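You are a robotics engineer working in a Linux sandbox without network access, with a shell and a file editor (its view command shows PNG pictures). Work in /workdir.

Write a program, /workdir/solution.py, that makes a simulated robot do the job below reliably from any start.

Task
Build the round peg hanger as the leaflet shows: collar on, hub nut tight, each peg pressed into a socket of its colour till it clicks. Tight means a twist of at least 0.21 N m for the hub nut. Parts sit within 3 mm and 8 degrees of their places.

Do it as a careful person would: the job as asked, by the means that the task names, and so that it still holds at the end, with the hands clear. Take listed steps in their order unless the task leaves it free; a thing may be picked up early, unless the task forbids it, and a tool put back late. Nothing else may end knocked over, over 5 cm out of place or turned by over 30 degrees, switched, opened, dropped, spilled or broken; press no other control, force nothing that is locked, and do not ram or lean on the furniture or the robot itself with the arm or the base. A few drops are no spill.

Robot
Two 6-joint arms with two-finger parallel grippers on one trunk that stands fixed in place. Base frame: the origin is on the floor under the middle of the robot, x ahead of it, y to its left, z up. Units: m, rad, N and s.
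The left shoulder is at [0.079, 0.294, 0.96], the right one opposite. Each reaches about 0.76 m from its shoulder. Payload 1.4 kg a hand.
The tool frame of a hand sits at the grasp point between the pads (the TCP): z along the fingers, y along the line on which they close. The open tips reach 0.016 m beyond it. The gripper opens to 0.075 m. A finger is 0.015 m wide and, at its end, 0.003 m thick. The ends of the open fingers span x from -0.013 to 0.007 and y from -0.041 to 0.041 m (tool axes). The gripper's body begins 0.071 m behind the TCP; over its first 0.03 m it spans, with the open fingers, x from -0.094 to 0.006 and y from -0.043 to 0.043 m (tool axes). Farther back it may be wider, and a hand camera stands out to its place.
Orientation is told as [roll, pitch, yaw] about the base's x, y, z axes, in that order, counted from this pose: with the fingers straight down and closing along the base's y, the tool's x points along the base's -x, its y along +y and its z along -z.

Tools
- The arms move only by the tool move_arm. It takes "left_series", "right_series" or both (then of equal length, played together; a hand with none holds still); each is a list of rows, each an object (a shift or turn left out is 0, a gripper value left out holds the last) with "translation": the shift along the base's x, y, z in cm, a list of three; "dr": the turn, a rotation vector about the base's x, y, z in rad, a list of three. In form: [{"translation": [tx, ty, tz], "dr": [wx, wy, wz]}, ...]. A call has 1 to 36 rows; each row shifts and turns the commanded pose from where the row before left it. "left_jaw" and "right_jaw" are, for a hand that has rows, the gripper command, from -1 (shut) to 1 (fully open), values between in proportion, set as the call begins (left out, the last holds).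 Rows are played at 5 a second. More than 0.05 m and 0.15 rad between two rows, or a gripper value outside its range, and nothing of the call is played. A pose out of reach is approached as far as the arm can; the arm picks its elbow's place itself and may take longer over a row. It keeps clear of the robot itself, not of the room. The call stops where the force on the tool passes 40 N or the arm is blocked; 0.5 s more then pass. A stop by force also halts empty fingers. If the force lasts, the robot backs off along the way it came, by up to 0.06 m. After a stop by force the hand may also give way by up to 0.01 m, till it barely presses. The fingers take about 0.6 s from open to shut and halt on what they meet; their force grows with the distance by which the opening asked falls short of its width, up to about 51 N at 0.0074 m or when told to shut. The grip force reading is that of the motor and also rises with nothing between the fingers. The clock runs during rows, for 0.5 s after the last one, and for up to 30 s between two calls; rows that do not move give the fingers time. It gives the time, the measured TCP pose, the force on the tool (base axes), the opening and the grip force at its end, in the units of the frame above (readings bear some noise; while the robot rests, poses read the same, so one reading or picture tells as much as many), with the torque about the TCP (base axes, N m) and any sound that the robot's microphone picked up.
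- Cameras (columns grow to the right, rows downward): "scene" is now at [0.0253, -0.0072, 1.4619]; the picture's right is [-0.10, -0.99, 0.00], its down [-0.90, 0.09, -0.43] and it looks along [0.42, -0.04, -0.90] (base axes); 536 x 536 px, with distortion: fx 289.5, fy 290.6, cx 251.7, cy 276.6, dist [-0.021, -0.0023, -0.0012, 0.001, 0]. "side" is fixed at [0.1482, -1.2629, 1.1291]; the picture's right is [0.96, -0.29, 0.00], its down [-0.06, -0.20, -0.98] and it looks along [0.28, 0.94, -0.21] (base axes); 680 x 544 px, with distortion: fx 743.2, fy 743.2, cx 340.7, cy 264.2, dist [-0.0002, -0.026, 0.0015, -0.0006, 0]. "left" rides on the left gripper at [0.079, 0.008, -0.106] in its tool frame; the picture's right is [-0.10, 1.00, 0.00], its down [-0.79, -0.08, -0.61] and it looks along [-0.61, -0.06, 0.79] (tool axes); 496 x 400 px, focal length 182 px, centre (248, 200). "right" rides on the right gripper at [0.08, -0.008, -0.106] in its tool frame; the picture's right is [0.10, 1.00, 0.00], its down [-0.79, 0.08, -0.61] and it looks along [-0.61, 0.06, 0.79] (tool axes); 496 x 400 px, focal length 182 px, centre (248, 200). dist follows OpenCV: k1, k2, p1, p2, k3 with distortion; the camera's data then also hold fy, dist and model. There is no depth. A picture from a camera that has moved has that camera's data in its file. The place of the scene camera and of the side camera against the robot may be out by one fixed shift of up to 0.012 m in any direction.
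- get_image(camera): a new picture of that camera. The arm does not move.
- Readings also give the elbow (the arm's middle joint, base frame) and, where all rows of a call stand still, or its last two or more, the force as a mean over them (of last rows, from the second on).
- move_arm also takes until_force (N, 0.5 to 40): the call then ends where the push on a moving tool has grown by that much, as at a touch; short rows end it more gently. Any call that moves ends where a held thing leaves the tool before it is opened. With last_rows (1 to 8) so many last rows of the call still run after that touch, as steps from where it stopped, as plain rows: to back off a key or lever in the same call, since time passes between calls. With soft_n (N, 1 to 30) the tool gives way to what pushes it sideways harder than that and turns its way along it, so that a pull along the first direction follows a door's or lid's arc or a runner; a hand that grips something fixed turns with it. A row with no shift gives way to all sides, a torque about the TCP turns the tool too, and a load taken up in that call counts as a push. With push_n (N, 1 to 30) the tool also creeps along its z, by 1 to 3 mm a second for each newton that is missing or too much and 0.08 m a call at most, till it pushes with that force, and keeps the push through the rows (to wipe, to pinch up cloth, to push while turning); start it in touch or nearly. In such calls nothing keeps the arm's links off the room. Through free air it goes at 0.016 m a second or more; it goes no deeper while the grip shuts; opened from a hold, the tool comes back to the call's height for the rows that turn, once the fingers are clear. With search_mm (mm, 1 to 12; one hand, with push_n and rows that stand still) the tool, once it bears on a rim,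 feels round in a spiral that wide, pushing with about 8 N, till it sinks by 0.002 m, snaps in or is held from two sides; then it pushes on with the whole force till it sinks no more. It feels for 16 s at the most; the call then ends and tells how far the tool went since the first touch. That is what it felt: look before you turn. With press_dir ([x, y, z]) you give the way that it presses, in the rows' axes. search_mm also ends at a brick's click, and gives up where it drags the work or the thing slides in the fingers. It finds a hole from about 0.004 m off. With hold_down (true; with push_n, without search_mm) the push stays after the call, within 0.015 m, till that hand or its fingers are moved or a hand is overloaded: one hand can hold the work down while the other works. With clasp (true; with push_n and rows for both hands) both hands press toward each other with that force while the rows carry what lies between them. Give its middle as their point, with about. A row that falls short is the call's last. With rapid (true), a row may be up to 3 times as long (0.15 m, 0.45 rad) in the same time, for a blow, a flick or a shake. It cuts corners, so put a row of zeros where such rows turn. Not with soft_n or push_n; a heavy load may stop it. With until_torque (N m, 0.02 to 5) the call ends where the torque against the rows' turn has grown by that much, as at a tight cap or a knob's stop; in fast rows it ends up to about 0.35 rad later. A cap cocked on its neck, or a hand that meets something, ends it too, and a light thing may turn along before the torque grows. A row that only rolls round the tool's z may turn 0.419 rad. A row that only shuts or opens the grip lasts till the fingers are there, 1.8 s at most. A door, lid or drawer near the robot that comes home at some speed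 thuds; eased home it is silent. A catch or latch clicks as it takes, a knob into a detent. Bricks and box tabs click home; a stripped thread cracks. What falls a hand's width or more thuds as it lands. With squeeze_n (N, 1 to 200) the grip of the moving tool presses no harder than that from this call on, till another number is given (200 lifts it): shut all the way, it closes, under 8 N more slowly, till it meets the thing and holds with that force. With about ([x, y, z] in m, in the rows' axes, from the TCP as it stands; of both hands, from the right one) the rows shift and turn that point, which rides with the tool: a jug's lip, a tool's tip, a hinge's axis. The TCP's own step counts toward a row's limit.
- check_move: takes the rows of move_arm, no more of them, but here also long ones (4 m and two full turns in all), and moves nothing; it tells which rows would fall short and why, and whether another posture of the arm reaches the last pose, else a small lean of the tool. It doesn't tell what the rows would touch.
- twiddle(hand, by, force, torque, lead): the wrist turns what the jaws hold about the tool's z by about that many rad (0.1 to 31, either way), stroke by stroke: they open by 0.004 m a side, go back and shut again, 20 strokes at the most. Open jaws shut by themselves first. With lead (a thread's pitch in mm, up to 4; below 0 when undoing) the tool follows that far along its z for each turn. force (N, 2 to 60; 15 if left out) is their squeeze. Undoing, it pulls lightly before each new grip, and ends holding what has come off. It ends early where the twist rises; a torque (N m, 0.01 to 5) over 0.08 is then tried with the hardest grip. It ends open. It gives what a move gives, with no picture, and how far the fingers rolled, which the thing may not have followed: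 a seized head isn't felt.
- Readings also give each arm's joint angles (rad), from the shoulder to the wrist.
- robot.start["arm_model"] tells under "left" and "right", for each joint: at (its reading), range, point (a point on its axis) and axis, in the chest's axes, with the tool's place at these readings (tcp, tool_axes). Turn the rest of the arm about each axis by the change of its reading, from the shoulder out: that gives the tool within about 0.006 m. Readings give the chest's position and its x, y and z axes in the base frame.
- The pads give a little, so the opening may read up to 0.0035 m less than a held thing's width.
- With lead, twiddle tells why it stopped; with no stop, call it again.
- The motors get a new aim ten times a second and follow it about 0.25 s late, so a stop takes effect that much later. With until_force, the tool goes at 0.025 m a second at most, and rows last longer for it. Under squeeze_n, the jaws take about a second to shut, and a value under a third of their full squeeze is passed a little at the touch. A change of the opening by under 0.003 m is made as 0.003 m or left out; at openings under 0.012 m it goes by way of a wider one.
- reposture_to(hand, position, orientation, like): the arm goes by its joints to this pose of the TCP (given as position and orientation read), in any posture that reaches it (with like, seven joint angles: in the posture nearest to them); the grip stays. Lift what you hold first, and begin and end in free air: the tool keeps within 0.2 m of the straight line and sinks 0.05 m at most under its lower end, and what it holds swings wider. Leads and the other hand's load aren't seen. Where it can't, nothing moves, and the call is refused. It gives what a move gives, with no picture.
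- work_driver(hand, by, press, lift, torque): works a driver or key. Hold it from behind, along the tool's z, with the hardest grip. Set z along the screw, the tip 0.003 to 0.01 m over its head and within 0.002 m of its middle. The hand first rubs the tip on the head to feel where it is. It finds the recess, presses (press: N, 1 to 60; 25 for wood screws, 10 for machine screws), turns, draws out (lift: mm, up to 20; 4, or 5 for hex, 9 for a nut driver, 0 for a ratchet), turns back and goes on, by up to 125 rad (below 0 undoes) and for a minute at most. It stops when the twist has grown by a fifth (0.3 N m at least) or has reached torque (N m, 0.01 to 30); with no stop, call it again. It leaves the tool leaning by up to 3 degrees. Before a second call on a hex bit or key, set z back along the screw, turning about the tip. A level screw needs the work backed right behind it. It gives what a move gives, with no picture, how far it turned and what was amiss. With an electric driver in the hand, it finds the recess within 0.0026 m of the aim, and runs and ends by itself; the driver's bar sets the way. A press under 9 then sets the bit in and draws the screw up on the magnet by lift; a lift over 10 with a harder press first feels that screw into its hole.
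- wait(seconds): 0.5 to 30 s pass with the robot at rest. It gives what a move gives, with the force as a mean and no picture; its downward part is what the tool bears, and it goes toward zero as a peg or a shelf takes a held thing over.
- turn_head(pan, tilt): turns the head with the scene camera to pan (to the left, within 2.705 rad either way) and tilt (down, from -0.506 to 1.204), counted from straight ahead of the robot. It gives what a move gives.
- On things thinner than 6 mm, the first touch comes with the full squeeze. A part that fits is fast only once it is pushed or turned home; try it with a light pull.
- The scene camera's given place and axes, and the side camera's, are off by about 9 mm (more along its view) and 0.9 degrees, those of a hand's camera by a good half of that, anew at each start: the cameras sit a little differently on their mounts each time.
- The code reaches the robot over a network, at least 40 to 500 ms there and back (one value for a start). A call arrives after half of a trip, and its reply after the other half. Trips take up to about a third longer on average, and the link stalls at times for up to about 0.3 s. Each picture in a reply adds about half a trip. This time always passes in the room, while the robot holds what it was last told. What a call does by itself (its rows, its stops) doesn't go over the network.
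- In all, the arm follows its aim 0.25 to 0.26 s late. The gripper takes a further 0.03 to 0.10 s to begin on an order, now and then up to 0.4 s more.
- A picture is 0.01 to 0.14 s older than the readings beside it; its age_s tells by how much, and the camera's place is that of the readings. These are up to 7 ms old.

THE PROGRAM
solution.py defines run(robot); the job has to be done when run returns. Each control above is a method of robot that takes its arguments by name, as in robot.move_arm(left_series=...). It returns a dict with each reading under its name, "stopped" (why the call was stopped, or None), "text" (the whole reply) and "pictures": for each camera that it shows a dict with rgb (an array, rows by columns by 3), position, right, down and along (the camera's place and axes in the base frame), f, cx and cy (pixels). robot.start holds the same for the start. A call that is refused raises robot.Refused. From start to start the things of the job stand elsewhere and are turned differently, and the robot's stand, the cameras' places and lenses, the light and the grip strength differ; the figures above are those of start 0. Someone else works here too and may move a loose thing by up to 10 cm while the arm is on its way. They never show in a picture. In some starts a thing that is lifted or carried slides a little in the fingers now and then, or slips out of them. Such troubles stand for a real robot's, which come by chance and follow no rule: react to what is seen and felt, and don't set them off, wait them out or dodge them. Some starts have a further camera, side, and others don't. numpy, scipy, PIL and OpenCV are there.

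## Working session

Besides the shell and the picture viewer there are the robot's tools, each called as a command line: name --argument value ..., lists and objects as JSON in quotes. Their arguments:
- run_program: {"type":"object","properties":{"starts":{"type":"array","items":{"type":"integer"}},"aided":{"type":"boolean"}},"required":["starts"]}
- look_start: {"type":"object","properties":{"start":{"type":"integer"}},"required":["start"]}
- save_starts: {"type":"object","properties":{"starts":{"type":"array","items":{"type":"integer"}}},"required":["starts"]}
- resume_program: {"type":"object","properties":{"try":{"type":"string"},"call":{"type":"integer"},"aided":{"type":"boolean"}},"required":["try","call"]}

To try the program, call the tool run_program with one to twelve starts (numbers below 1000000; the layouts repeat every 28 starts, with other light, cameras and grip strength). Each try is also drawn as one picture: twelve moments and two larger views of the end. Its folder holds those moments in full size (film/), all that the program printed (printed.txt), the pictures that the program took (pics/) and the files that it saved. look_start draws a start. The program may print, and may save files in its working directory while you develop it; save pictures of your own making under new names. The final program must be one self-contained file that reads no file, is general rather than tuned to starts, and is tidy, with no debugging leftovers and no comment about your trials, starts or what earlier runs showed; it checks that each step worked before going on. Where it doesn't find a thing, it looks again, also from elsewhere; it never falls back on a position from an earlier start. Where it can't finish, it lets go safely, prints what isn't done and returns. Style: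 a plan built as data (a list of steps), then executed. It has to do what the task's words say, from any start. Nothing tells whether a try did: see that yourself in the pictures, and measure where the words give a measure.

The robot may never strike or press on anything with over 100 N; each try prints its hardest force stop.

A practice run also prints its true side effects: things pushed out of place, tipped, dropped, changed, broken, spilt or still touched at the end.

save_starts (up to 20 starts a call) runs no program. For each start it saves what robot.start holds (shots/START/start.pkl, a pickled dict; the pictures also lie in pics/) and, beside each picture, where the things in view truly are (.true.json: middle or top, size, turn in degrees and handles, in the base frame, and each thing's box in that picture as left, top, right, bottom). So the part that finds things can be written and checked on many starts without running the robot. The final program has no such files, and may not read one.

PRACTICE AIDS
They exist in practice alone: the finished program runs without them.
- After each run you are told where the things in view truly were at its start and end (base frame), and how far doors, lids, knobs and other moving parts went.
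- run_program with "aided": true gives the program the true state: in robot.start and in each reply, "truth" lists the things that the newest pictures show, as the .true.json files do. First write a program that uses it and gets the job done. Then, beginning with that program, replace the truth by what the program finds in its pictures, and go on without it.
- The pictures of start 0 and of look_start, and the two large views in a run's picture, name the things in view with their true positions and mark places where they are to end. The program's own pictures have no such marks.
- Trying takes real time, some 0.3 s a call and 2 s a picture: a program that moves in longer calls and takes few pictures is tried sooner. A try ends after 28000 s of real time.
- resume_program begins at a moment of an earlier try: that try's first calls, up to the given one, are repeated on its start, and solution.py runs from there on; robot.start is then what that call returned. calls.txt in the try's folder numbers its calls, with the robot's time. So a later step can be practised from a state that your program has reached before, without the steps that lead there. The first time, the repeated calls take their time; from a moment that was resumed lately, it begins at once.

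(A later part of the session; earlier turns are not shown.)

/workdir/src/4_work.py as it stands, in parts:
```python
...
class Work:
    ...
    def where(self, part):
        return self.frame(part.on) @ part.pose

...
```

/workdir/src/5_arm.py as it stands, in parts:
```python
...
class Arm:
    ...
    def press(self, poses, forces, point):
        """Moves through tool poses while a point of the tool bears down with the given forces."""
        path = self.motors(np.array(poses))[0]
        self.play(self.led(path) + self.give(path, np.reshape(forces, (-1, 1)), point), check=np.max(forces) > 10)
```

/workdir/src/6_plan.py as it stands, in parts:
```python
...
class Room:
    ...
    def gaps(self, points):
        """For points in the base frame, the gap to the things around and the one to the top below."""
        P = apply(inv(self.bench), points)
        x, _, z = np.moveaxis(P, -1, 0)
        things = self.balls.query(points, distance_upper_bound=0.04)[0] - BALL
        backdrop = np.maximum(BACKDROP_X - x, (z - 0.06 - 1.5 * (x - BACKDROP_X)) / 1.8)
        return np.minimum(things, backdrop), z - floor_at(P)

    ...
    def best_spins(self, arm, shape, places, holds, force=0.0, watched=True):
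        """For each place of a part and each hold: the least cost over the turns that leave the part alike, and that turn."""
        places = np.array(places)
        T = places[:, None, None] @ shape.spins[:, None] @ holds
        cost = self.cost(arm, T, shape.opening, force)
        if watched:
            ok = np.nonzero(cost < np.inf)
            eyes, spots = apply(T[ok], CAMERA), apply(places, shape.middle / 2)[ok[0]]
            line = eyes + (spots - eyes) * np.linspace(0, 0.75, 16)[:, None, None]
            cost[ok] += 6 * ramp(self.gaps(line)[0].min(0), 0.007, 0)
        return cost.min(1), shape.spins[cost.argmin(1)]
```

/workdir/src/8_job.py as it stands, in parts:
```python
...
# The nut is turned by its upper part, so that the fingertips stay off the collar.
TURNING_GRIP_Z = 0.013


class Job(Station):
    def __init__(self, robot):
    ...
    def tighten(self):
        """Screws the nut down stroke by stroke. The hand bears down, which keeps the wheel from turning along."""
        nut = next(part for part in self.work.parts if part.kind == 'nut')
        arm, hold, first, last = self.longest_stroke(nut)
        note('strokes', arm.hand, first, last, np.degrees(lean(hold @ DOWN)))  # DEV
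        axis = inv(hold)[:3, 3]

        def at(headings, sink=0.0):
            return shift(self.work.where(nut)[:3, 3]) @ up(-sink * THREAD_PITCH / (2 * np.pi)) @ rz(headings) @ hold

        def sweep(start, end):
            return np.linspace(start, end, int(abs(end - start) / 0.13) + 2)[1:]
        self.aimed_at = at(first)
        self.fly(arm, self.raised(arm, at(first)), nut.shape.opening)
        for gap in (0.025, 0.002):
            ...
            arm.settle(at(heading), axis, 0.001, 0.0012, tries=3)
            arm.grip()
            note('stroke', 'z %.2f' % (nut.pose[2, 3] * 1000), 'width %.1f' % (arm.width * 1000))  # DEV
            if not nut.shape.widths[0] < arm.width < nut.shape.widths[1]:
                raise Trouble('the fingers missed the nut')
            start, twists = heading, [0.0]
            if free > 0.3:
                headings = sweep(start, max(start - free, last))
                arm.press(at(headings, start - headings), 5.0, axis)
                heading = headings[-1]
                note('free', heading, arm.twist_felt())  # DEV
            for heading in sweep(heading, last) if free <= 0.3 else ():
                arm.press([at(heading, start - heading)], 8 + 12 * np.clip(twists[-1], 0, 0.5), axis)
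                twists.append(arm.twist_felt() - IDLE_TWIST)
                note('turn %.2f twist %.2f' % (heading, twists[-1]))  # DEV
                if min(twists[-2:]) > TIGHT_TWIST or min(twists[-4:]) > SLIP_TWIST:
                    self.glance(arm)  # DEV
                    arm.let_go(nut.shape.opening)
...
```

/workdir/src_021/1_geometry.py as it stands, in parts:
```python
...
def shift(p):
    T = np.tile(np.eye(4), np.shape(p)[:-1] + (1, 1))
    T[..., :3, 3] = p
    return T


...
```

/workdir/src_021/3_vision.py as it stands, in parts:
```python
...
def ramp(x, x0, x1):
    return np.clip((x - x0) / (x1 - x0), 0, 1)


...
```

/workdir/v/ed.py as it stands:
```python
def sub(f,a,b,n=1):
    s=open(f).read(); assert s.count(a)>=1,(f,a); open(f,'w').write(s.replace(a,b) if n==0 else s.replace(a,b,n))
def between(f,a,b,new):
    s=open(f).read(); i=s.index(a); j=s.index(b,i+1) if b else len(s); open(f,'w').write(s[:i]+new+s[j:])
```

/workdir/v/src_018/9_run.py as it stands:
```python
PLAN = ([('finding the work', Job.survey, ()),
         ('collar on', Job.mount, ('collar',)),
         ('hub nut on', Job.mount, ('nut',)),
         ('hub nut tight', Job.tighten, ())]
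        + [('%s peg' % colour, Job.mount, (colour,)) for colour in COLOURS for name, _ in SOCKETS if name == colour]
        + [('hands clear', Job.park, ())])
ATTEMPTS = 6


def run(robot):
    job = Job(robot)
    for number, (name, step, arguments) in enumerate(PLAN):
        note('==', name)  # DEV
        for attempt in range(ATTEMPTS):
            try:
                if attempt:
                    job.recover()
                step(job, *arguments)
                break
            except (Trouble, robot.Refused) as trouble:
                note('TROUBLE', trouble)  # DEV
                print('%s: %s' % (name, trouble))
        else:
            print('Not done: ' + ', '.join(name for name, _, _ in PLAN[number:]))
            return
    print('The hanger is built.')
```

View /workdir/v/a.png

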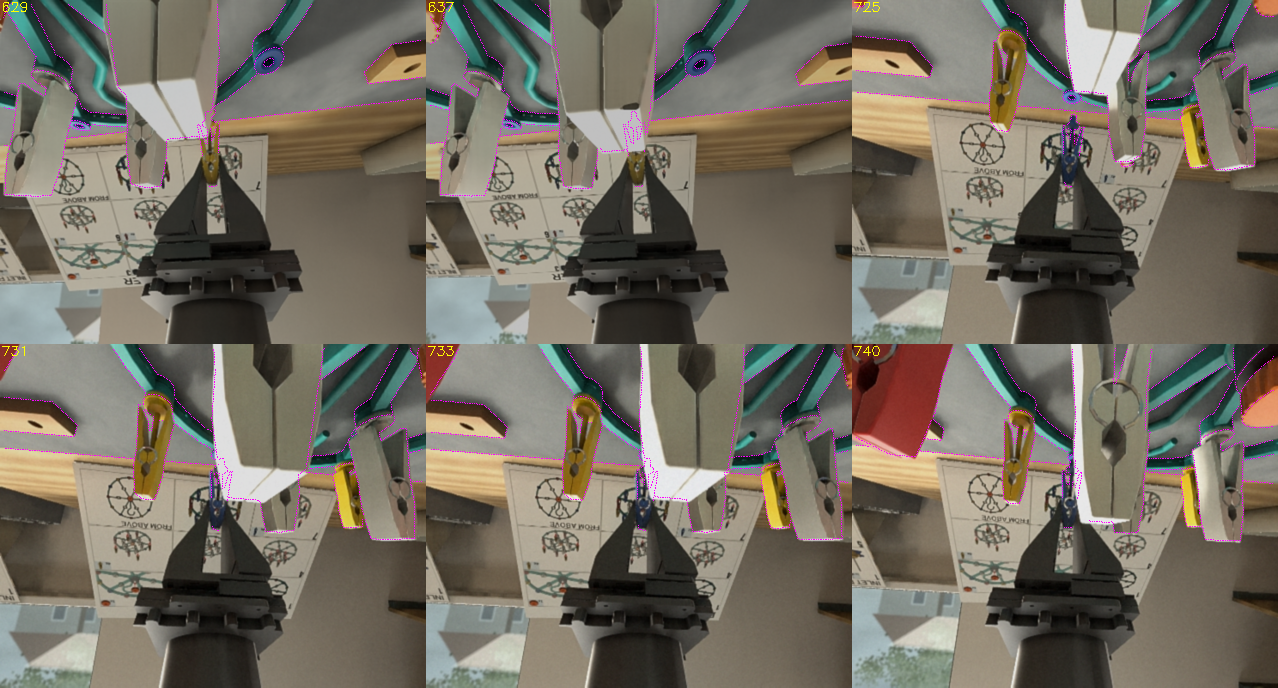

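```bash
cd /workdir && python3 - <<'EOF'
exec(open('v/ed.py').read())
sub('src/6_plan.py',"cost[ok] += 6 * ramp(self.gaps(line)[0].min(0), 0.007, 0)","cost[ok] += 2 * ramp(self.gaps(line)[0].min(0), 0.005, -0.003)")
sub('src/8_job.py','''                arm.press(at(headings, start - headings), 5.0, axis)
''','''                back = np.clip(home - self.work.where(nut)[:3, 3], -0.002, 0.002) * [1, 1, 0]
                arm.press(shift(np.outer((start - headings) / (first - last), back)) @ at(headings, start - headings), 5.0, axis)
''')
sub('src/8_job.py',"        axis = inv(hold)[:3, 3]\n","        axis, home = inv(hold)[:3, 3], self.work.bench[:3, 3] + [np.clip(0.2 * (EASY_X - self.work.bench[0, 3]), -0.01, 0.01), 0, 0]\n")
sub('src/8_job.py',"TURNING_GRIP_Z = 0.013\n","TURNING_GRIP_Z = 0.013\n# The loose wheel creeps under the strokes. They guide it back to the mat's middle, a little toward the distance that suits the arms.\nEASY_X = 0.42\n")
EOF
./off.sh v/p2_.py | grep ":"; cat > v/c5.py <<'EOF'
# support after a lift against the one before
for r in ('021_start112','021_start116','021_start117','021_start119','021_start121','021_start126','021_start137'):
    prev=None; pressed=None; out=''
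    for l in open(f'runs/{r}/notes.txt'):
        w=l.replace('[',' ').replace(']',' ').split()
        if w[2]=='pressed': pressed=float(w[5])
        elif w[2] in('press','way','seat'): pressed=None
        elif w[2]=='look' and w[3]=='0':
            j=w.index('jump'); v=[int(x) for x in w[4:j]]; s=v[1]/(v[len(v)//2+1]+3)
            if pressed is not None and pressed>1 and int(w[0])<520+400*(r!='021_start126'): out+=' %.1f:%.2f'%(pressed,s/prev)
            pressed=None; prev=s
    print(r[-3:],out)
EOF
./off.sh v/c5.py
```

```text
0 0.54 -0.1 yR-45:8 bR-35:2
2 0.49 0.0 yL-65f:5
4 0.54 0.0 rL-55:3 yR-70:17>yL-45:7 bR-45:7
14 0.34 -0.05 rL25:4 bL5f:2
15 0.49 -0.1 yR-35:2
20 0.49 0.05 yL-40:3 bR-40:3
26 0.49 -0.05 yR-40:4
112  7.9:1.04 8.7:1.07 9.0:1.08 10.2:0.94 9.4:1.06 9.9:0.99 10.6:1.07 8.6:0.82
116  7.9:0.71 10.6:1.07 8.3:1.07 1.5:0.44
117  8.2:1.00 8.5:0.97 10.3:1.02
119  8.1:0.97 10.2:1.02
121  3.6:0.93 8.1:1.02 8.2:1.05 10.2:1.06
126  8.5:0.58 11.3:0.53 11.6:0.98 11.5:0.97 8.4:1.02 18.3:1.05 2.4:0.98
137  7.8:1.04 7.9:0.70 10.0:1.03 10.2:0.99 10.1:0.98
```

```bash
cd /workdir && wc -l src/*.py && cat src/8_job.py
```

```text
  158 src/1_geometry.py
  151 src/2_shapes.py
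  288 src/3_vision.py
  272 src/4_work.py
  180 src/5_arm.py
   97 src/6_plan.py
  172 src/7_job.py
  398 src/8_job.py
   35 src/9_run.py
   77 src/debug.py
 1828 total
# ---------------------------------------------------------------- the job

Place = namedtuple('Place', 'on pose sunk seat')
Way = namedtuple('Way', 'cost arm part spin hold place')
NO_WAY, cost_of = Way(np.inf, None, None, None, None, None), attrgetter('cost')
PRESSES, LIGHT_PRESS = (14.0, 20.0, 26.0, 31.0), 3.0
# Heights over the mouth of a hole: to line up at, at which its edge has caught a part, and at which the part has gone in.
HOVER, CAUGHT, ENTERED = 0.004, -0.0005, -0.003
# How far off a hole still catches a part, and the height over its seat that counts as home.
FUNNEL, HOME = 0.0018, 0.0024
PRESS_RAMP = np.array([0.35, 0.55, 0.7, 0.85, 1, 1, 1, 1, 0.5, 0])
FREE_SPOTS = grid([-0.1, 0, 0.1], [-0.17, 0.17], [0])
# The twist that the wrist reads while the nut runs free, and how much more is asked of it.
IDLE_TWIST, TIGHT_TWIST, SLIP_TWIST = 0.10, 0.38, 0.28
# The nut is turned by its upper part, so that the fingertips stay off the collar.
TURNING_GRIP_Z = 0.013
# The loose wheel creeps under the strokes. They guide it back to the mat's middle, a little toward the distance that suits the arms.
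EASY_X = 0.42


class Job(Station):
    def __init__(self, robot):
        super().__init__(robot)
        self.least_press, self.entered = 0, None

    # -------- choosing

    def seats(self, kind):
        taken = [part.seat for part in self.work.parts]
        return [Place('wheel', pose, True, i) for i, (name, pose) in enumerate(SEATS) if name == kind and i not in taken]

    def ways(self, parts, places):
        """For each part (rows) and each place (columns), the easiest way to bring it there."""
        shape, ways = parts[0].shape, {}
        for arm in self.arms:
            held = self.held(arm)
            holds, awkward = (inv(held.pose)[None], 0) if held else holds_of(shape)
            taking = [(np.zeros((1, 1)), np.eye(4)[None, None]) if part is held else
                      Room(self.work, part).best_spins(arm, shape, [self.work.where(part)], holds, watched=not part.sunk)
                      for part in parts if part is held or not isinstance(part.on, Arm)]
            usable = np.flatnonzero(np.min([cost[0] for cost, _ in taking] + [np.full(len(holds), np.inf)], axis=0) < np.inf)
            if not len(usable):
                continue
            room = Room(self.work, parts[0] if len(parts) == 1 else None)
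            force = PRESSES[-2] if isinstance(shape, Peg) and places[0].on == 'wheel' else 0
            putting, turns = room.best_spins(arm, shape, [self.work.frame(p.on) @ p.pose for p in places], holds[usable], force)
            for (i, part), (j, place) in itertools.product(enumerate(parts), enumerate(places)):
                cost, spins = taking[i]
                total = (cost[0] + awkward)[usable] + putting[j] + 0.3 * (arm is not self.active)
                k = total.argmin()
                way = Way(total[k], arm, part, spins[0, usable[k]], holds[usable[k]], place._replace(pose=place.pose @ turns[j, k]))
                ways[i, j] = min(way, ways.get((i, j), way), key=cost_of)
        return [[ways.get((i, j), NO_WAY) for j in range(len(places))] for i in range(len(parts))]

    def stops(self, part):
        """Free places on the bench for a part."""
        room, shape = Room(self.work, part), part.shape
        spots = sorted(FREE_SPOTS, key=lambda spot: -room.gaps(apply(self.work.bench, disc(0.03, 0.01, 0.03, *spot[:2])))[0].min())
        places = [Place('bench', at_rest(shape, R, spot), False, None) for spot in spots[:3] for R in shape.laid_in]
        if isinstance(shape, Peg) and part.misses < 2:
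            standing = [other.pose[:3, 3] for other in self.work.parts if other.on == 'bench']
            places += [Place('bench', hole, True, None) for hole in RACK_HOLES if all(norm(hole[:3, 3] - p) > 0.02 for p in standing)]
        return places

    def detour(self, part, seats):
        """The easiest way to a place where a part can be taken anew, so that it then gets to a seat."""
        was, best = (part.on, part.pose, part.sunk), NO_WAY
        for way in sorted(self.ways([part], self.stops(part))[0], key=cost_of):
            if way.cost < best.cost:
                part.put(*way.place)
                onward = min(other.cost for other in self.ways([part], seats)[0])
                best = min(best, way._replace(cost=way.cost + onward + 2), key=cost_of)
        part.put(*was)
        return best

    def choose(self, kind):
        """The next part of a kind and its way. One that is under way or loose comes first, and far seats before near ones."""
        parts, seats = [part for part in self.work.parts if part.kind == kind and not part.done], self.seats(kind)
        parts = [part for part in parts if part.seat is not None or not part.sunk][:1] or parts
        if parts[0].seat is not None:
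            seats = [Place('wheel', SEATS[parts[0].seat][1], True, parts[0].seat)]
        ways = self.ways(parts, seats)
        pairs = zip(*linear_sum_assignment([[min(way.cost, 99) for way in row] for row in ways]))
        i, j = max(pairs, key=lambda pair: seats[pair[1]].pose[0, 3] + 0.03 * (ways[pair[0]][pair[1]].arm is self.active))
        way = ways[i][j]
        if (way.cost > 7 or parts[i].misses > 1) and parts[i].seat is None:
            detour = self.detour(parts[i], seats if len(parts) == 1 else [seats[j]])
            way = detour if detour.cost < way.cost + 99 * (parts[i].misses > 1) else way
        if way.cost == np.inf:
            raise Trouble('no hand can bring the %s part to its seat' % kind)
        note('way', kind, way.arm.hand, 'cost %.1f' % way.cost, way.part.pose[:3, 3] * 1000, 'to', way.place.on, way.place.seat, 'tilt %.0f' % np.degrees(lean(way.hold @ DOWN)), 'hold', way.hold[:3, 3] * 1000)  # DEV
        return way

    # -------- handling

    def keep_track(self, arm, part):
        """Looks from a hand, follows a loose part if it has shifted a little, and tells whether it is still there."""
        self.sights = [self.look(arm)]
        fit, pose = Guess(1, part.pose) if part.sunk else self.sights[0].follow(part)
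        note('again fit %.2f' % fit, (pose - part.pose)[:3, 3] * 1000) if not part.sunk else 0  # DEV
        if fit > POOR_FIT:
            part.pose = pose
        return fit > POOR_FIT

    def take(self, arm, part, hold):
        """Comes down on a part, shuts the fingers on it and notes how they hold it."""
        def goal(gap):
            T = self.work.where(part) @ hold
            toward = np.array([0, 0, 1]) - T[2, 1] * T[:3, 1]
            return shift(gap * toward / norm(toward)) @ T
        self.aimed_at = goal(0)
        self.fly(arm, self.raised(arm, goal(0.025)), part.shape.opening)
        for gap in (0.025, 0.002):
            if not self.keep_track(arm, part):
                part.put(None)
                raise Trouble('the %s part is no longer where it was' % part.kind)
            arm.travel([goal(gap)], step=0.025)
        arm.settle(goal(0), np.zeros(3), 0.0015, 0.0015, tries=3)
        arm.grip()
        if not part.shape.widths[0] < arm.width < part.shape.widths[1]:
            note('grip', 'width %.1f' % (arm.width * 1000))  # DEV
            part.put(None)
            raise Trouble('the fingers missed the %s part' % part.kind)
        self.keep_track(arm, part)
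        out = untwist(inv(arm.tool()) @ goal(0))
        note('grip', 'width %.1f' % (arm.width * 1000), out * 1000)  # DEV
        held = twist(out * [1, 0, 1, 0, 1, 0]) @ inv(hold)
        if part.sunk:
            held[:3, 3] = (inv(arm.tool()) @ self.work.where(part))[:3, 3]
        part.put(arm, held)
        part.pushed, part.misses = False, 0

    def goal(self, part, place, gap):
        """The tool's pose that puts a held part this high over its place."""
        return up(gap) @ self.work.frame(place.on) @ place.pose @ inv(part.pose)

    def at_mouth(self, part, place, offset):
        """The tool's pose that puts the tip of a held part this far off the mouth of its place."""
        return shift(offset) @ self.goal(part, place, part.shape.entry(place.pose))

    def off_mouth(self, arm, part, place):
        """How far a picture puts the tip of a held part off the mouth of its place."""
        self.sights = [self.look(arm)]
        offset = -arm.miss(self.at_mouth(part, place, np.zeros(3)), part.tip())
        note('off', offset * 1000, 'lean', self.work.where(part)[:2, 2] * 57.3)  # DEV
        return offset

    def touch_down(self, arm, part, place):
        """Lines a held part up and lowers it on to the mouth. The shoulder alone does that, since it goes truest."""
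        arm.travel([self.at_mouth(part, place, HOVER * arm.slant(part.tip())[0])], step=0.005)
        for tries in range(6):
            offset, (shifts, turns) = self.off_mouth(arm, part, place), arm.slant(part.tip())
            if (norm(offset - offset[2] * shifts) < 0.0008 + 0.0002 * tries and offset[2] < 2 * HOVER) or tries == 5:
                break
            arm.nudge(self.at_mouth(part, place, shifts * np.clip(offset[2], HOVER - 0.001, HOVER + 0.0015)), part.tip())
        aims = arm.led(arm.q - np.outer(np.linspace(0, max(offset[2], 0) + 0.0025, 5)[1:], turns))
        bearing = arm.give(arm.q, arm.light_force(0.0045, part.tip()), part.tip())
        arm.play(np.vstack([aims, aims[-1] + bearing / 2, aims[-1] + bearing]))
        return self.off_mouth(arm, part, place)

    def wiggle(self, arm, part, place, radius, depth):
        """Rubs the tip of a held part lightly round the mouth, in a spiral out and back."""
        k = np.arange(19)
        offsets = apply(rz(1.15 * k), [radius, 0, 0]) * ramp(np.minimum(k + 1, 17 - k), 0, 6)[:, None] + [0, 0, depth - 0.001]
        note('wiggle')  # DEV
        arm.press(self.at_mouth(part, place, offsets), arm.light_force(np.where(k < 18, 0.003, 0.0055), part.tip()), part.tip())
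        return self.off_mouth(arm, part, place)

    def push(self, arm, part, place, high):
        """Pushes a part home from this high over its place, harder each time till a peg clicks. Tells whether it got there."""
        entry, clicks = part.shape.entry(place.pose), part.shape.clicks and place.on == 'wheel'
        gaps = np.arange(high - 0.003, 0.001, -0.004)
        self.entered = place if high < entry + ENTERED else None
        for force in PRESSES[self.least_press:] if clicks else (LIGHT_PRESS,):
            try:
                arm.press(self.goal(part, place, np.r_[gaps, 0 * PRESS_RAMP]), np.r_[0 * gaps, force * PRESS_RAMP], part.tip())
            except Trouble:
                if 'snap' not in arm.heard:
                    raise
            note('press', force, arm.heard, arm.reply[arm.hand + '_wrist_force'])  # DEV
            if 'snap' in arm.heard:
                self.least_press = max(PRESSES.index(force) - 1, 0) if clicks else 0
                return True
            *across, depth = self.off_mouth(arm, part, place)
            high, gaps = entry + depth, gaps[:0]
            self.entered = place if -2 * HOME < high < entry + 1.5 * CAUGHT and norm(across) < 0.009 else None
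            note('pressed', np.r_[across, high] * 1000)  # DEV
            if not self.entered:
                return False
        return norm(across) < 0.005 and (abs(high) < HOME if clicks else depth < ENTERED)

    def feel_in(self, arm, part, place, tries):
        """Sets the tip of a held part on the mouth of its place, rubs it in if need be, and pushes. Tells whether it went in."""
        for _ in range(3):
            *across, depth = self.touch_down(arm, part, place)
            if norm(across) < FUNNEL or depth < CAUGHT:
                break
        if part.shape.clicks and place.on == 'wheel':
            if depth > CAUGHT and (tries or norm(across) > FUNNEL):
                *across, depth = self.wiggle(arm, part, place, 0.005 + 0.0005 * tries, depth)
        else:
            for radius in (0.005, 0.0065):
                if depth > ENTERED:
                    *across, depth = self.wiggle(arm, part, place, radius + 0.001 * tries, depth)
            if depth > ENTERED:
                return False
        return norm(across) < 0.007 and self.push(arm, part, place, part.shape.entry(place.pose) + depth)

    def hold_over(self, arm, part, place):
        """Brings a held part a little over its place, and looks. One that had gone in must come free without lifting the wheel."""
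        arm.travel([self.at_mouth(part, place, [0, 0, 0.012])], step=0.005 if self.entered else 0.025)
        sight = self.look(arm)
        note('lifted', '%.2f' % (sight.support(1) / (self.sights[0].support(1) + 1e-9))) if self.entered else 0  # DEV
        if self.entered and (sight.support(1) < 0.75 * self.sights[0].support(1)
                             or arm.miss(self.at_mouth(part, place, np.zeros(3)), part.tip())[2] > 0):
            raise Trouble('the %s part sticks half way' % part.kind)
        self.entered = None
        return sight

    def set_in(self, arm, part, place):
        """Gets a held part into a place. If it misses, it tries again as though the part had turned a little between the fingers."""
        sight, taken = self.hold_over(arm, part, place), part.pose
        for tries, turned in enumerate((0, 0, 0.05, -0.05, 0.1, -0.1)):
            same, slid = sight.in_hand(part)
            if slid.fit > max(same.fit + 0.22, 0.55):
                part.pose = slid.pose
                if lean(inv(taken) @ slid.pose) > 0.2:
                    raise Trouble('the %s part has turned between the fingers' % part.kind)
                taken = slid.pose
            part.pose = ry(turned) @ taken
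            if self.feel_in(arm, part, place, tries):
                part.pushed = True
                return
            sight, part.pose = self.hold_over(arm, part, place), taken
        part.misses += 1
        raise Trouble('the %s part does not go in' % part.kind)

    def bring(self, arm, part, place):
        """Lifts a held part, carries it to a place and sets it in or down."""
        self.aimed_at = self.goal(part, place, 0)
        arm.travel([up(0.02) @ arm.tool()], step=0.01)
        self.fly(arm, self.raised(arm, self.aimed_at))
        self.look(arm)
        if place.sunk:
            return self.set_in(arm, part, place)
        arm.travel([self.goal(part, place, 0.015)], step=0.025)
        self.look(arm)
        arm.travel([self.goal(part, place, -0.001)], step=0.004)

    def release(self, arm, part, place):
        """Lets a part go at a place and lifts the hand clear of it."""
        part.put(*place if place.sunk else [None])
        part.done, self.entered, self.sights = place.seat is not None and 'snap' in arm.heard, None, []
        arm.let_go(part.shape.opening)
        arm.travel([up(0.03) @ arm.tool()], step=0.02)

    def check_seat(self, part, sight):
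        """Measures how high a part stands over its seat, and so whether it is home."""
        seat = SEATS[part.seat][1]
        fit, pose = sight.on_seat(part, np.arange(min(seat[2, 3], SNUG_Z), seat[2, 3] + part.shape.entry(seat) + 0.001, 0.002))
        note('seat', part.kind, part.seat, 'high %.1f' % ((pose - seat)[2, 3] * 1000), 'fit %.2f' % fit)  # DEV
        if part.done:  # DEV
            return  # DEV
        if fit < POOR_FIT:
            return part.put(None)
        part.pose[2, 3], part.done = pose[2, 3], part.pushed and pose[2, 3] < seat[2, 3] + HOME * (2.5 if part.shape.clicks else 1)

    # -------- the steps of the plan

    def mount(self, kind, count):
        """Brings parts of a kind to their seats till so many are home."""
        parts = [part for part in self.work.parts if part.kind == kind]
        for _ in range(5):
            for part in parts:
                if part.seat is not None and not part.done:
                    self.check_seat(part, self.look_toward(apply(self.work.wheel, part.pose[:3, 3]), 0.1, self.arms))
                if part.on is None:
                    self.find(part)
            if sum(part.done for part in parts) >= count:
                return
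            _, arm, part, spin, hold, place = self.choose(kind)
            begun, high = part.seat is not None, part.pose[2, 3] - place.pose[2, 3]
            if part.on is not arm:
                part.pose = part.pose @ spin
                place = place._replace(pose=up(-high) @ part.pose) if begun else place
                self.take(arm, part, hold)
            if not begun:
                self.bring(arm, part, place)
            elif self.push(arm, part, place, high):
                part.pushed = True
            else:
                self.set_in(arm, part, place)
            self.release(arm, part, place)
            if part.done:  # DEV
                self.check_seat(part, self.look(arm))  # DEV
        raise Trouble('the %s part does not get to its seat' % kind)

    def longest_stroke(self, nut):
        """The arm and hold that turn the nut farthest in one go, with the first and last heading of that stroke."""
        room, hub, choices = Room(self.work, nut), self.work.where(nut)[:3, 3], []
        for arm, tilt in itertools.product(self.arms, np.radians(np.arange(0, 46, 5))):
            out = hub - arm_base(arm.hand)
            headings = np.arctan2(out[1], out[0]) + spread(1.7, 0.1)
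            hold = hold_at(TURNING_GRIP_Z, 0, tilt, nut.shape.pads[0])
            fine = room.cost(arm, shift(hub) @ rz(headings) @ hold, nut.shape.opening, PRESSES[0], rise=0) < 1.5
            runs = [list(run) for ok, run in itertools.groupby(range(len(fine)), fine.__getitem__) if ok]
            choices += [(len(run) - 30 * abs(tilt - nut.shape.easy_tilt) + (arm is self.active), arm, hold, headings[run[-1]], headings[run[0]])
                        for run in runs if len(run) > 6]
        if not choices:
            raise Trouble('no hand can turn the nut')
        return max(choices, key=lambda choice: choice[0])[1:]

    def tighten(self):
        """Screws the nut down stroke by stroke. The hand bears down, which keeps the wheel from turning along."""
        nut = next(part for part in self.work.parts if part.kind == 'nut')
        arm, hold, first, last = self.longest_stroke(nut)
        note('strokes', arm.hand, first, last, np.degrees(lean(hold @ DOWN)))  # DEV
        axis, home = inv(hold)[:3, 3], self.work.bench[:3, 3] + [np.clip(0.2 * (EASY_X - self.work.bench[0, 3]), -0.01, 0.01), 0, 0]

        def at(headings, sink=0.0):
            return shift(self.work.where(nut)[:3, 3]) @ up(-sink * THREAD_PITCH / (2 * np.pi)) @ rz(headings) @ hold

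        def sweep(start, end):
            return np.linspace(start, end, int(abs(end - start) / 0.13) + 2)[1:]
        self.aimed_at = at(first)
        self.fly(arm, self.raised(arm, at(first)), nut.shape.opening)
        for gap in (0.025, 0.002):
            self.look(arm)
            arm.travel([up(gap) @ at(first)], step=0.025)
        heading = first
        for _ in range(60):
            sight = self.look(arm, nut)
            if sight.support(2) > 0.3:
                nut.pose = sight.poses[2]
            free = (nut.pose[2, 3] - SNUG_Z - 0.0004) / THREAD_PITCH * 2 * np.pi
            arm.settle(at(heading), axis, 0.001, 0.0012, tries=3)
            arm.grip()
            note('stroke', 'z %.2f' % (nut.pose[2, 3] * 1000), 'width %.1f' % (arm.width * 1000))  # DEV
            if not nut.shape.widths[0] < arm.width < nut.shape.widths[1]:
                raise Trouble('the fingers missed the nut')
            start, twists = heading, [0.0]
            if free > 0.3:
                headings = sweep(start, max(start - free, last))
                back = np.clip(home - self.work.where(nut)[:3, 3], -0.002, 0.002) * [1, 1, 0]
                arm.press(shift(np.outer((start - headings) / (first - last), back)) @ at(headings, start - headings), 5.0, axis)
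                heading = headings[-1]
                note('free', heading, arm.twist_felt())  # DEV
            for heading in sweep(heading, last) if free <= 0.3 else ():
                arm.press([at(heading, start - heading)], 8 + 12 * np.clip(twists[-1], 0, 0.5), axis)
                twists.append(arm.twist_felt() - IDLE_TWIST)
                note('turn %.2f twist %.2f' % (heading, twists[-1]))  # DEV
                if min(twists[-2:]) > TIGHT_TWIST or min(twists[-4:]) > SLIP_TWIST:
                    self.glance(arm)  # DEV
                    arm.let_go(nut.shape.opening)
                    self.look(arm, nut)  # DEV
                    arm.travel([up(0.03) @ arm.tool()], step=0.02)
                    self.look_from_above()
                    return
            arm.let_go(nut.shape.opening)
            arm.glide(arm.motors(at(sweep(heading, first), start - heading))[0])
            nut.pose = up((heading - start) * THREAD_PITCH / (2 * np.pi)) @ nut.pose
            heading = first
        raise Trouble('the nut does not get tight')

    def recover(self):
        """Gets the working hand clear after a trouble, and notes what it has lost."""
        arm = self.active
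        if arm is None:
            return
        if self.aimed_at is not None:
            arm.failed_at.append(self.aimed_at)
        part = self.held(arm)
        if part and self.entered and arm.width > part.shape.widths[0]:
            arm.travel([self.at_mouth(part, self.entered, [0, 0, 2 * ENTERED])], step=0.004)
            self.release(arm, part, self.entered)
        elif part:
            arm.grip()
            if arm.width < part.shape.widths[0]:
                part.put(None)
                self.sights = []
        if not self.held(arm):
            arm.let_go(max(arm.opening, Ring.opening))
        self.entered = None
        self.rise(arm)

    def give_up(self):
        """Lays down what a hand still holds, and gets the hands clear."""
        self.recover()
        for arm in self.arms:
            part = self.held(arm)
            if part:
                way = min(self.ways([part], self.stops(part))[0], key=cost_of)
                if way.cost < np.inf:
                    self.bring(arm, part, way.place)
                    self.release(arm, part, way.place)
        self.park()
```

```bash
cd /workdir && cat src/7_job.py src/9_run.py
```

```text
# ---------------------------------------------------------------- getting about and seeing

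SAFE_Z, SAFE_RADIUS = 0.115, 0.25
POOR_FIT, FAIR_FIT = 0.33, 0.45


class Station:
    """The robot at the work: moves its arms about and keeps the model of the work true to its pictures."""

    def __init__(self, robot):
        self.robot, self.work = robot, Work()
        self.arms = [Arm(robot, hand) for hand in SIDE]
        self.active, self.aimed_at, self.sights, self.seen_from_head = None, None, [], None

    def held(self, arm):
        return next((part for part in self.work.parts if part.on is arm), None)

    def raised(self, arm, T):
        """Tool poses lifted till the hand and what it holds pass over everything on the bench."""
        part = self.held(arm)
        points = np.vstack([hand_points(arm.opening)] + ([apply(part.pose, part.shape.balls)] if part else []))
        lowest = apply(T, points)[..., 2].min(-1) - BALL
        return up(np.maximum(self.work.bench[2, 3] + SAFE_Z - lowest, 0)) @ T

    def way_out(self, arm, T):
        """The way from a tool pose to where the hand can swing freely: up, and if need be away from the arm's column."""
        T = self.raised(arm, T)
        out = (T[:3, 3] - arm_base(arm.hand)) * [1, 1, 0]
        return [T] + [shift(out * (SAFE_RADIUS / norm(out) - 1)) @ T] * int(norm(out) < SAFE_RADIUS - 0.01)

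    def fly(self, arm, T, opening=None):
        """Up, across and down to a tool pose, with the other arm out of the way."""
        if self.active is not arm:
            self.park()
        self.active = arm
        if not arm.in_step:
            self.rise(arm)
        out, back = [arm.tool()] + self.way_out(arm, arm.tool()), self.way_out(arm, T)[::-1] + [T]
        path = ([arm.line(A, B, 0.04) for A, B in zip(out, out[1:])] + [self.raised(arm, arm.line(out[-1], back[0], 0.04, straight=False))]
                + [arm.line(A, B, 0.03) for A, B in zip(back, back[1:])])
        arm.glide(arm.motors(np.vstack(path))[0], opening)

    def rise(self, arm):
        arm.travel(self.way_out(arm, arm.tool()), step=0.02)
        if not arm.in_step:
            arm.jump(arm.tool())

    def rest_pose(self, arm):
        return shift(arm_base(arm.hand)) @ rz(0.85 * SIDE[arm.hand]) @ shift([0.28, 0, 0.02]) @ DOWN

    def park(self):
        if self.active:
            self.fly(self.active, self.rest_pose(self.active))
        self.active = None

    def glance(self, arm, part=None):
        """Takes a picture from a hand and lays the model over it; if that fits badly, it seeks the camera and the wheel anew."""
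        view, fair = arm.view(), []
        for searches in range(3):
            sight = Sight(self.work, view, arm.mount @ inv(arm.tool()) @ self.work.bench, [part] if part else [], arm)
            sight.balance()
            if searches or not arm.checked:
                sight.seek_camera()
                sight.balance()
            if searches > 1:
                sight.seek_wheel(0.12)
            sight.fit(WIDE_REACHES)
            jump = sight.tool()[:3, 3] - arm.tool()[:3, 3]
            note('look', searches, sight.found.astype(int), sight.sought.astype(int), 'jump', jump * 1000, 'wheel', untwist(sight.poses[1])[[0, 1, 5]] * 1000, *([untwist(inv(part.pose) @ sight.poses[2]) * 1000] if part else []))  # DEV
            keep(sight)  # DEV
            if sight.sound(0.55, 0.4) and norm(jump) < (0.03 if arm.checked and not sight.sound(0.7, 0.6) else 0.06):
                return sight
            fair += [sight] * (sight.sound(0.45, 0.25) and bool(norm(jump) < 0.012))
        if fair:
            return fair[0]
        raise Trouble('the %s camera does not make out the work' % arm.hand)

    def look(self, arm, part=None):
        """Corrects by a picture where a hand and the wheel are."""
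        sight = self.glance(arm, part)
        arm.correct(sight.tool())
        self.work.wheel = sight.poses[1]
        return sight

    def look_from_above(self):
        """A picture from the head with the arms out of the way; it tells where the wheel is."""
        self.park()
        for searches in range(2):
            view = View(self.robot.get_image(camera='scene')['pictures']['scene'])
            sight = Sight(self.work, view, self.seen_from_head)
            sight.balance()
            if searches:
                sight.seek_wheel(0.13)
            sight.fit((3, 2, 2, 2), wheel=0.005)
            note('head', sight.found.astype(int), sight.sought.astype(int), 'wheel', untwist(sight.poses[1])[[0, 1, 5]] * 1000)  # DEV
            keep(sight)  # DEV
            if sight.support(1) > 0.35:
                self.work.wheel = sight.poses[1]
                return sight
        raise Trouble('the wheel is not in sight')

    def look_toward(self, spot, distance, arms, earlier=()):
        """Looks at a spot of the bench from the pose that best shows it between the fingers."""
        yaw, tilt = grid(circle(24), np.radians(np.arange(-50, 51, 10))).T
        room, choices = Room(self.work), []
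        for arm in arms:
            aimed = self.work.bench @ shift(spot) @ hold_at(0, yaw, tilt, distance * inv(arm.mount)[:3, 2])
            poses = self.raised(arm, aimed)
            cost = (room.cost(arm, poses, FULL_OPENING, rise=0) + room.view_cost((poses @ inv(arm.mount))[:, :3, 3], np.array(spot), earlier)
                    + ((poses - aimed)[:, 2, 3] / 0.04) ** 2 + 0.5 * tilt ** 2 + 0.1 * arm.motors(poses)[0][:, 5] ** 2)
            choices.append((cost.min() + 0.5 * (arm is not self.active), arm, poses[cost.argmin()]))
        cost, arm, self.aimed_at = min(choices, key=lambda choice: choice[0])
        if cost == np.inf:
            raise Trouble('no hand can look there')
        self.fly(arm, self.aimed_at, FULL_OPENING)
        if not arm.checked:
            arm.find_mount()
        return self.look(arm)

    def survey(self):
        """Finds the work from the head, then checks each hand against it."""
        self.work = Work()
        for arm in self.arms:
            arm.jump(self.rest_pose(arm))
        for pan, tilt in ((0, 1.05), (-0.35, 0.95), (0.35, 0.95), (0, 0.75)):
            self.robot.turn_head(pan=pan, tilt=tilt)
            view = View(self.robot.get_image(camera='scene')['pictures']['scene'])
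            sight = self.work.find_bench(view)
            keep(sight)  # DEV
            if min(sight.support(0), sight.support(1)) > 0.35:
                break
        else:
            raise Trouble('the wheel and its mat are not in sight')
        seen = view.told @ sight.poses[0]
        self.work.bench = shift(seen[:3, 3]) @ rz(np.arctan2(seen[1, 0], seen[0, 0]))
        self.work.wheel, self.seen_from_head = sight.poses[1], sight.poses[0]
        self.work.read_racks(sight)
        note('bench', untwist(self.work.bench) * 1000, ''.join(p.kind[0] for p in self.work.parts))  # DEV
        self.sights = [sight] + [self.look_toward([0, 0.2 * SIDE[arm.hand], 0], 0.2, [arm]) for arm in self.arms[::-1]]

    def examine(self, part, spot):
        """Looks closely for a loose part at a spot or beside it, and then from another side."""
        for _ in range(2):
            sights = [self.look_toward(spot, 0.12, self.arms)]
            spots = [spot] + [seen for seen in likely_spots(sights, part.kind)[:2] if 0.015 < norm(seen - spot) < 0.15]
            guess = max((make_out(sights, part.shape, near) for near in spots), key=fit_of)
            spot, aimed = apply(guess.pose, part.shape.middle), spot
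            note('find', part.kind, aimed[:2] * 1000, 'fit %.2f' % guess.fit, spot * 1000, 'axis', guess.pose[:3, 2] * 100)  # DEV
            if guess.fit < FAIR_FIT or norm(spot - aimed) < 0.04:
                break
        both = guess
        for _ in range(2 if guess.fit > POOR_FIT else 0):
            sights.append(self.look_toward(spot, 0.12, self.arms, sights))
            both = make_out([sights[0], sights[-1]], part.shape, spot)
            note('find', part.kind, aimed[:2] * 1000, 'fit %.2f' % both.fit, apply(both.pose, part.shape.middle) * 1000, 'axis', both.pose[:3, 2] * 100, 'two')  # DEV
            if both.fit > guess.fit - 0.2:
                break
        return both

    def find(self, part):
        """Finds a loose part: by the latest pictures, else by new ones from the head and from all over the bench."""
        tried, best = [], Guess(0, None)
        for area in [None, 'all'] + list(grid([-0.08, 0.08], [0, 0.2, -0.2, 0.38, -0.38], [0])):
            if area is not None:
                self.sights = [self.look_from_above() if isinstance(area, str) else self.look_toward(area, 0.2, self.arms)]
            fresh = [spot for spot in likely_spots(self.sights, part.kind) if all(norm(spot - old) > 0.02 for old in tried)]
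            for spot in fresh[:2]:
                tried.append(spot)
                best = max(best, self.examine(part, spot), key=fit_of)
                if best.fit > FAIR_FIT + (part.kind != 'nut') * max(0.2 - 0.04 * len(tried), 0):
                    return part.put('bench', best.pose)
        raise Trouble('the %s part is nowhere to be seen' % part.kind)
PLAN = ([('finding the work', Job.survey, ()),
         ('collar on', Job.mount, ('collar', 1)),
         ('hub nut on', Job.mount, ('nut', 1)),
         ('hub nut tight', Job.tighten, ())]
        + [('%s peg %d' % (colour, count), Job.mount, (colour, count))
           for colour in COLOURS for count in range(1, 1 + sum(name == colour for name, _ in SOCKETS))]
        + [('hands clear', Job.park, ())])
ATTEMPTS = 6


def attempt(job, name, step, arguments):
    """Does a step, with a fresh start after each trouble. Tells whether it got done."""
    note('==', name)  # DEV
    for tries in range(ATTEMPTS):
        try:
            if tries:
                job.recover()
            step(job, *arguments)
            return True
        except (Trouble, job.robot.Refused) as trouble:
            note('TROUBLE', trouble)  # DEV
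            continue  # DEV
            print('%s: %s' % (name, trouble))
    return False


def run(robot):
    job = Job(robot)
    job = Exp(robot) if "Exp" in globals() else job  # DEV
    for number, entry in enumerate(PLAN):
        if not attempt(job, *entry):
            attempt(job, 'letting go', Job.give_up, ())
            print('Not done: ' + ', '.join(name for name, _, _ in PLAN[number:]))
            return
    print('The hanger is built.')
```

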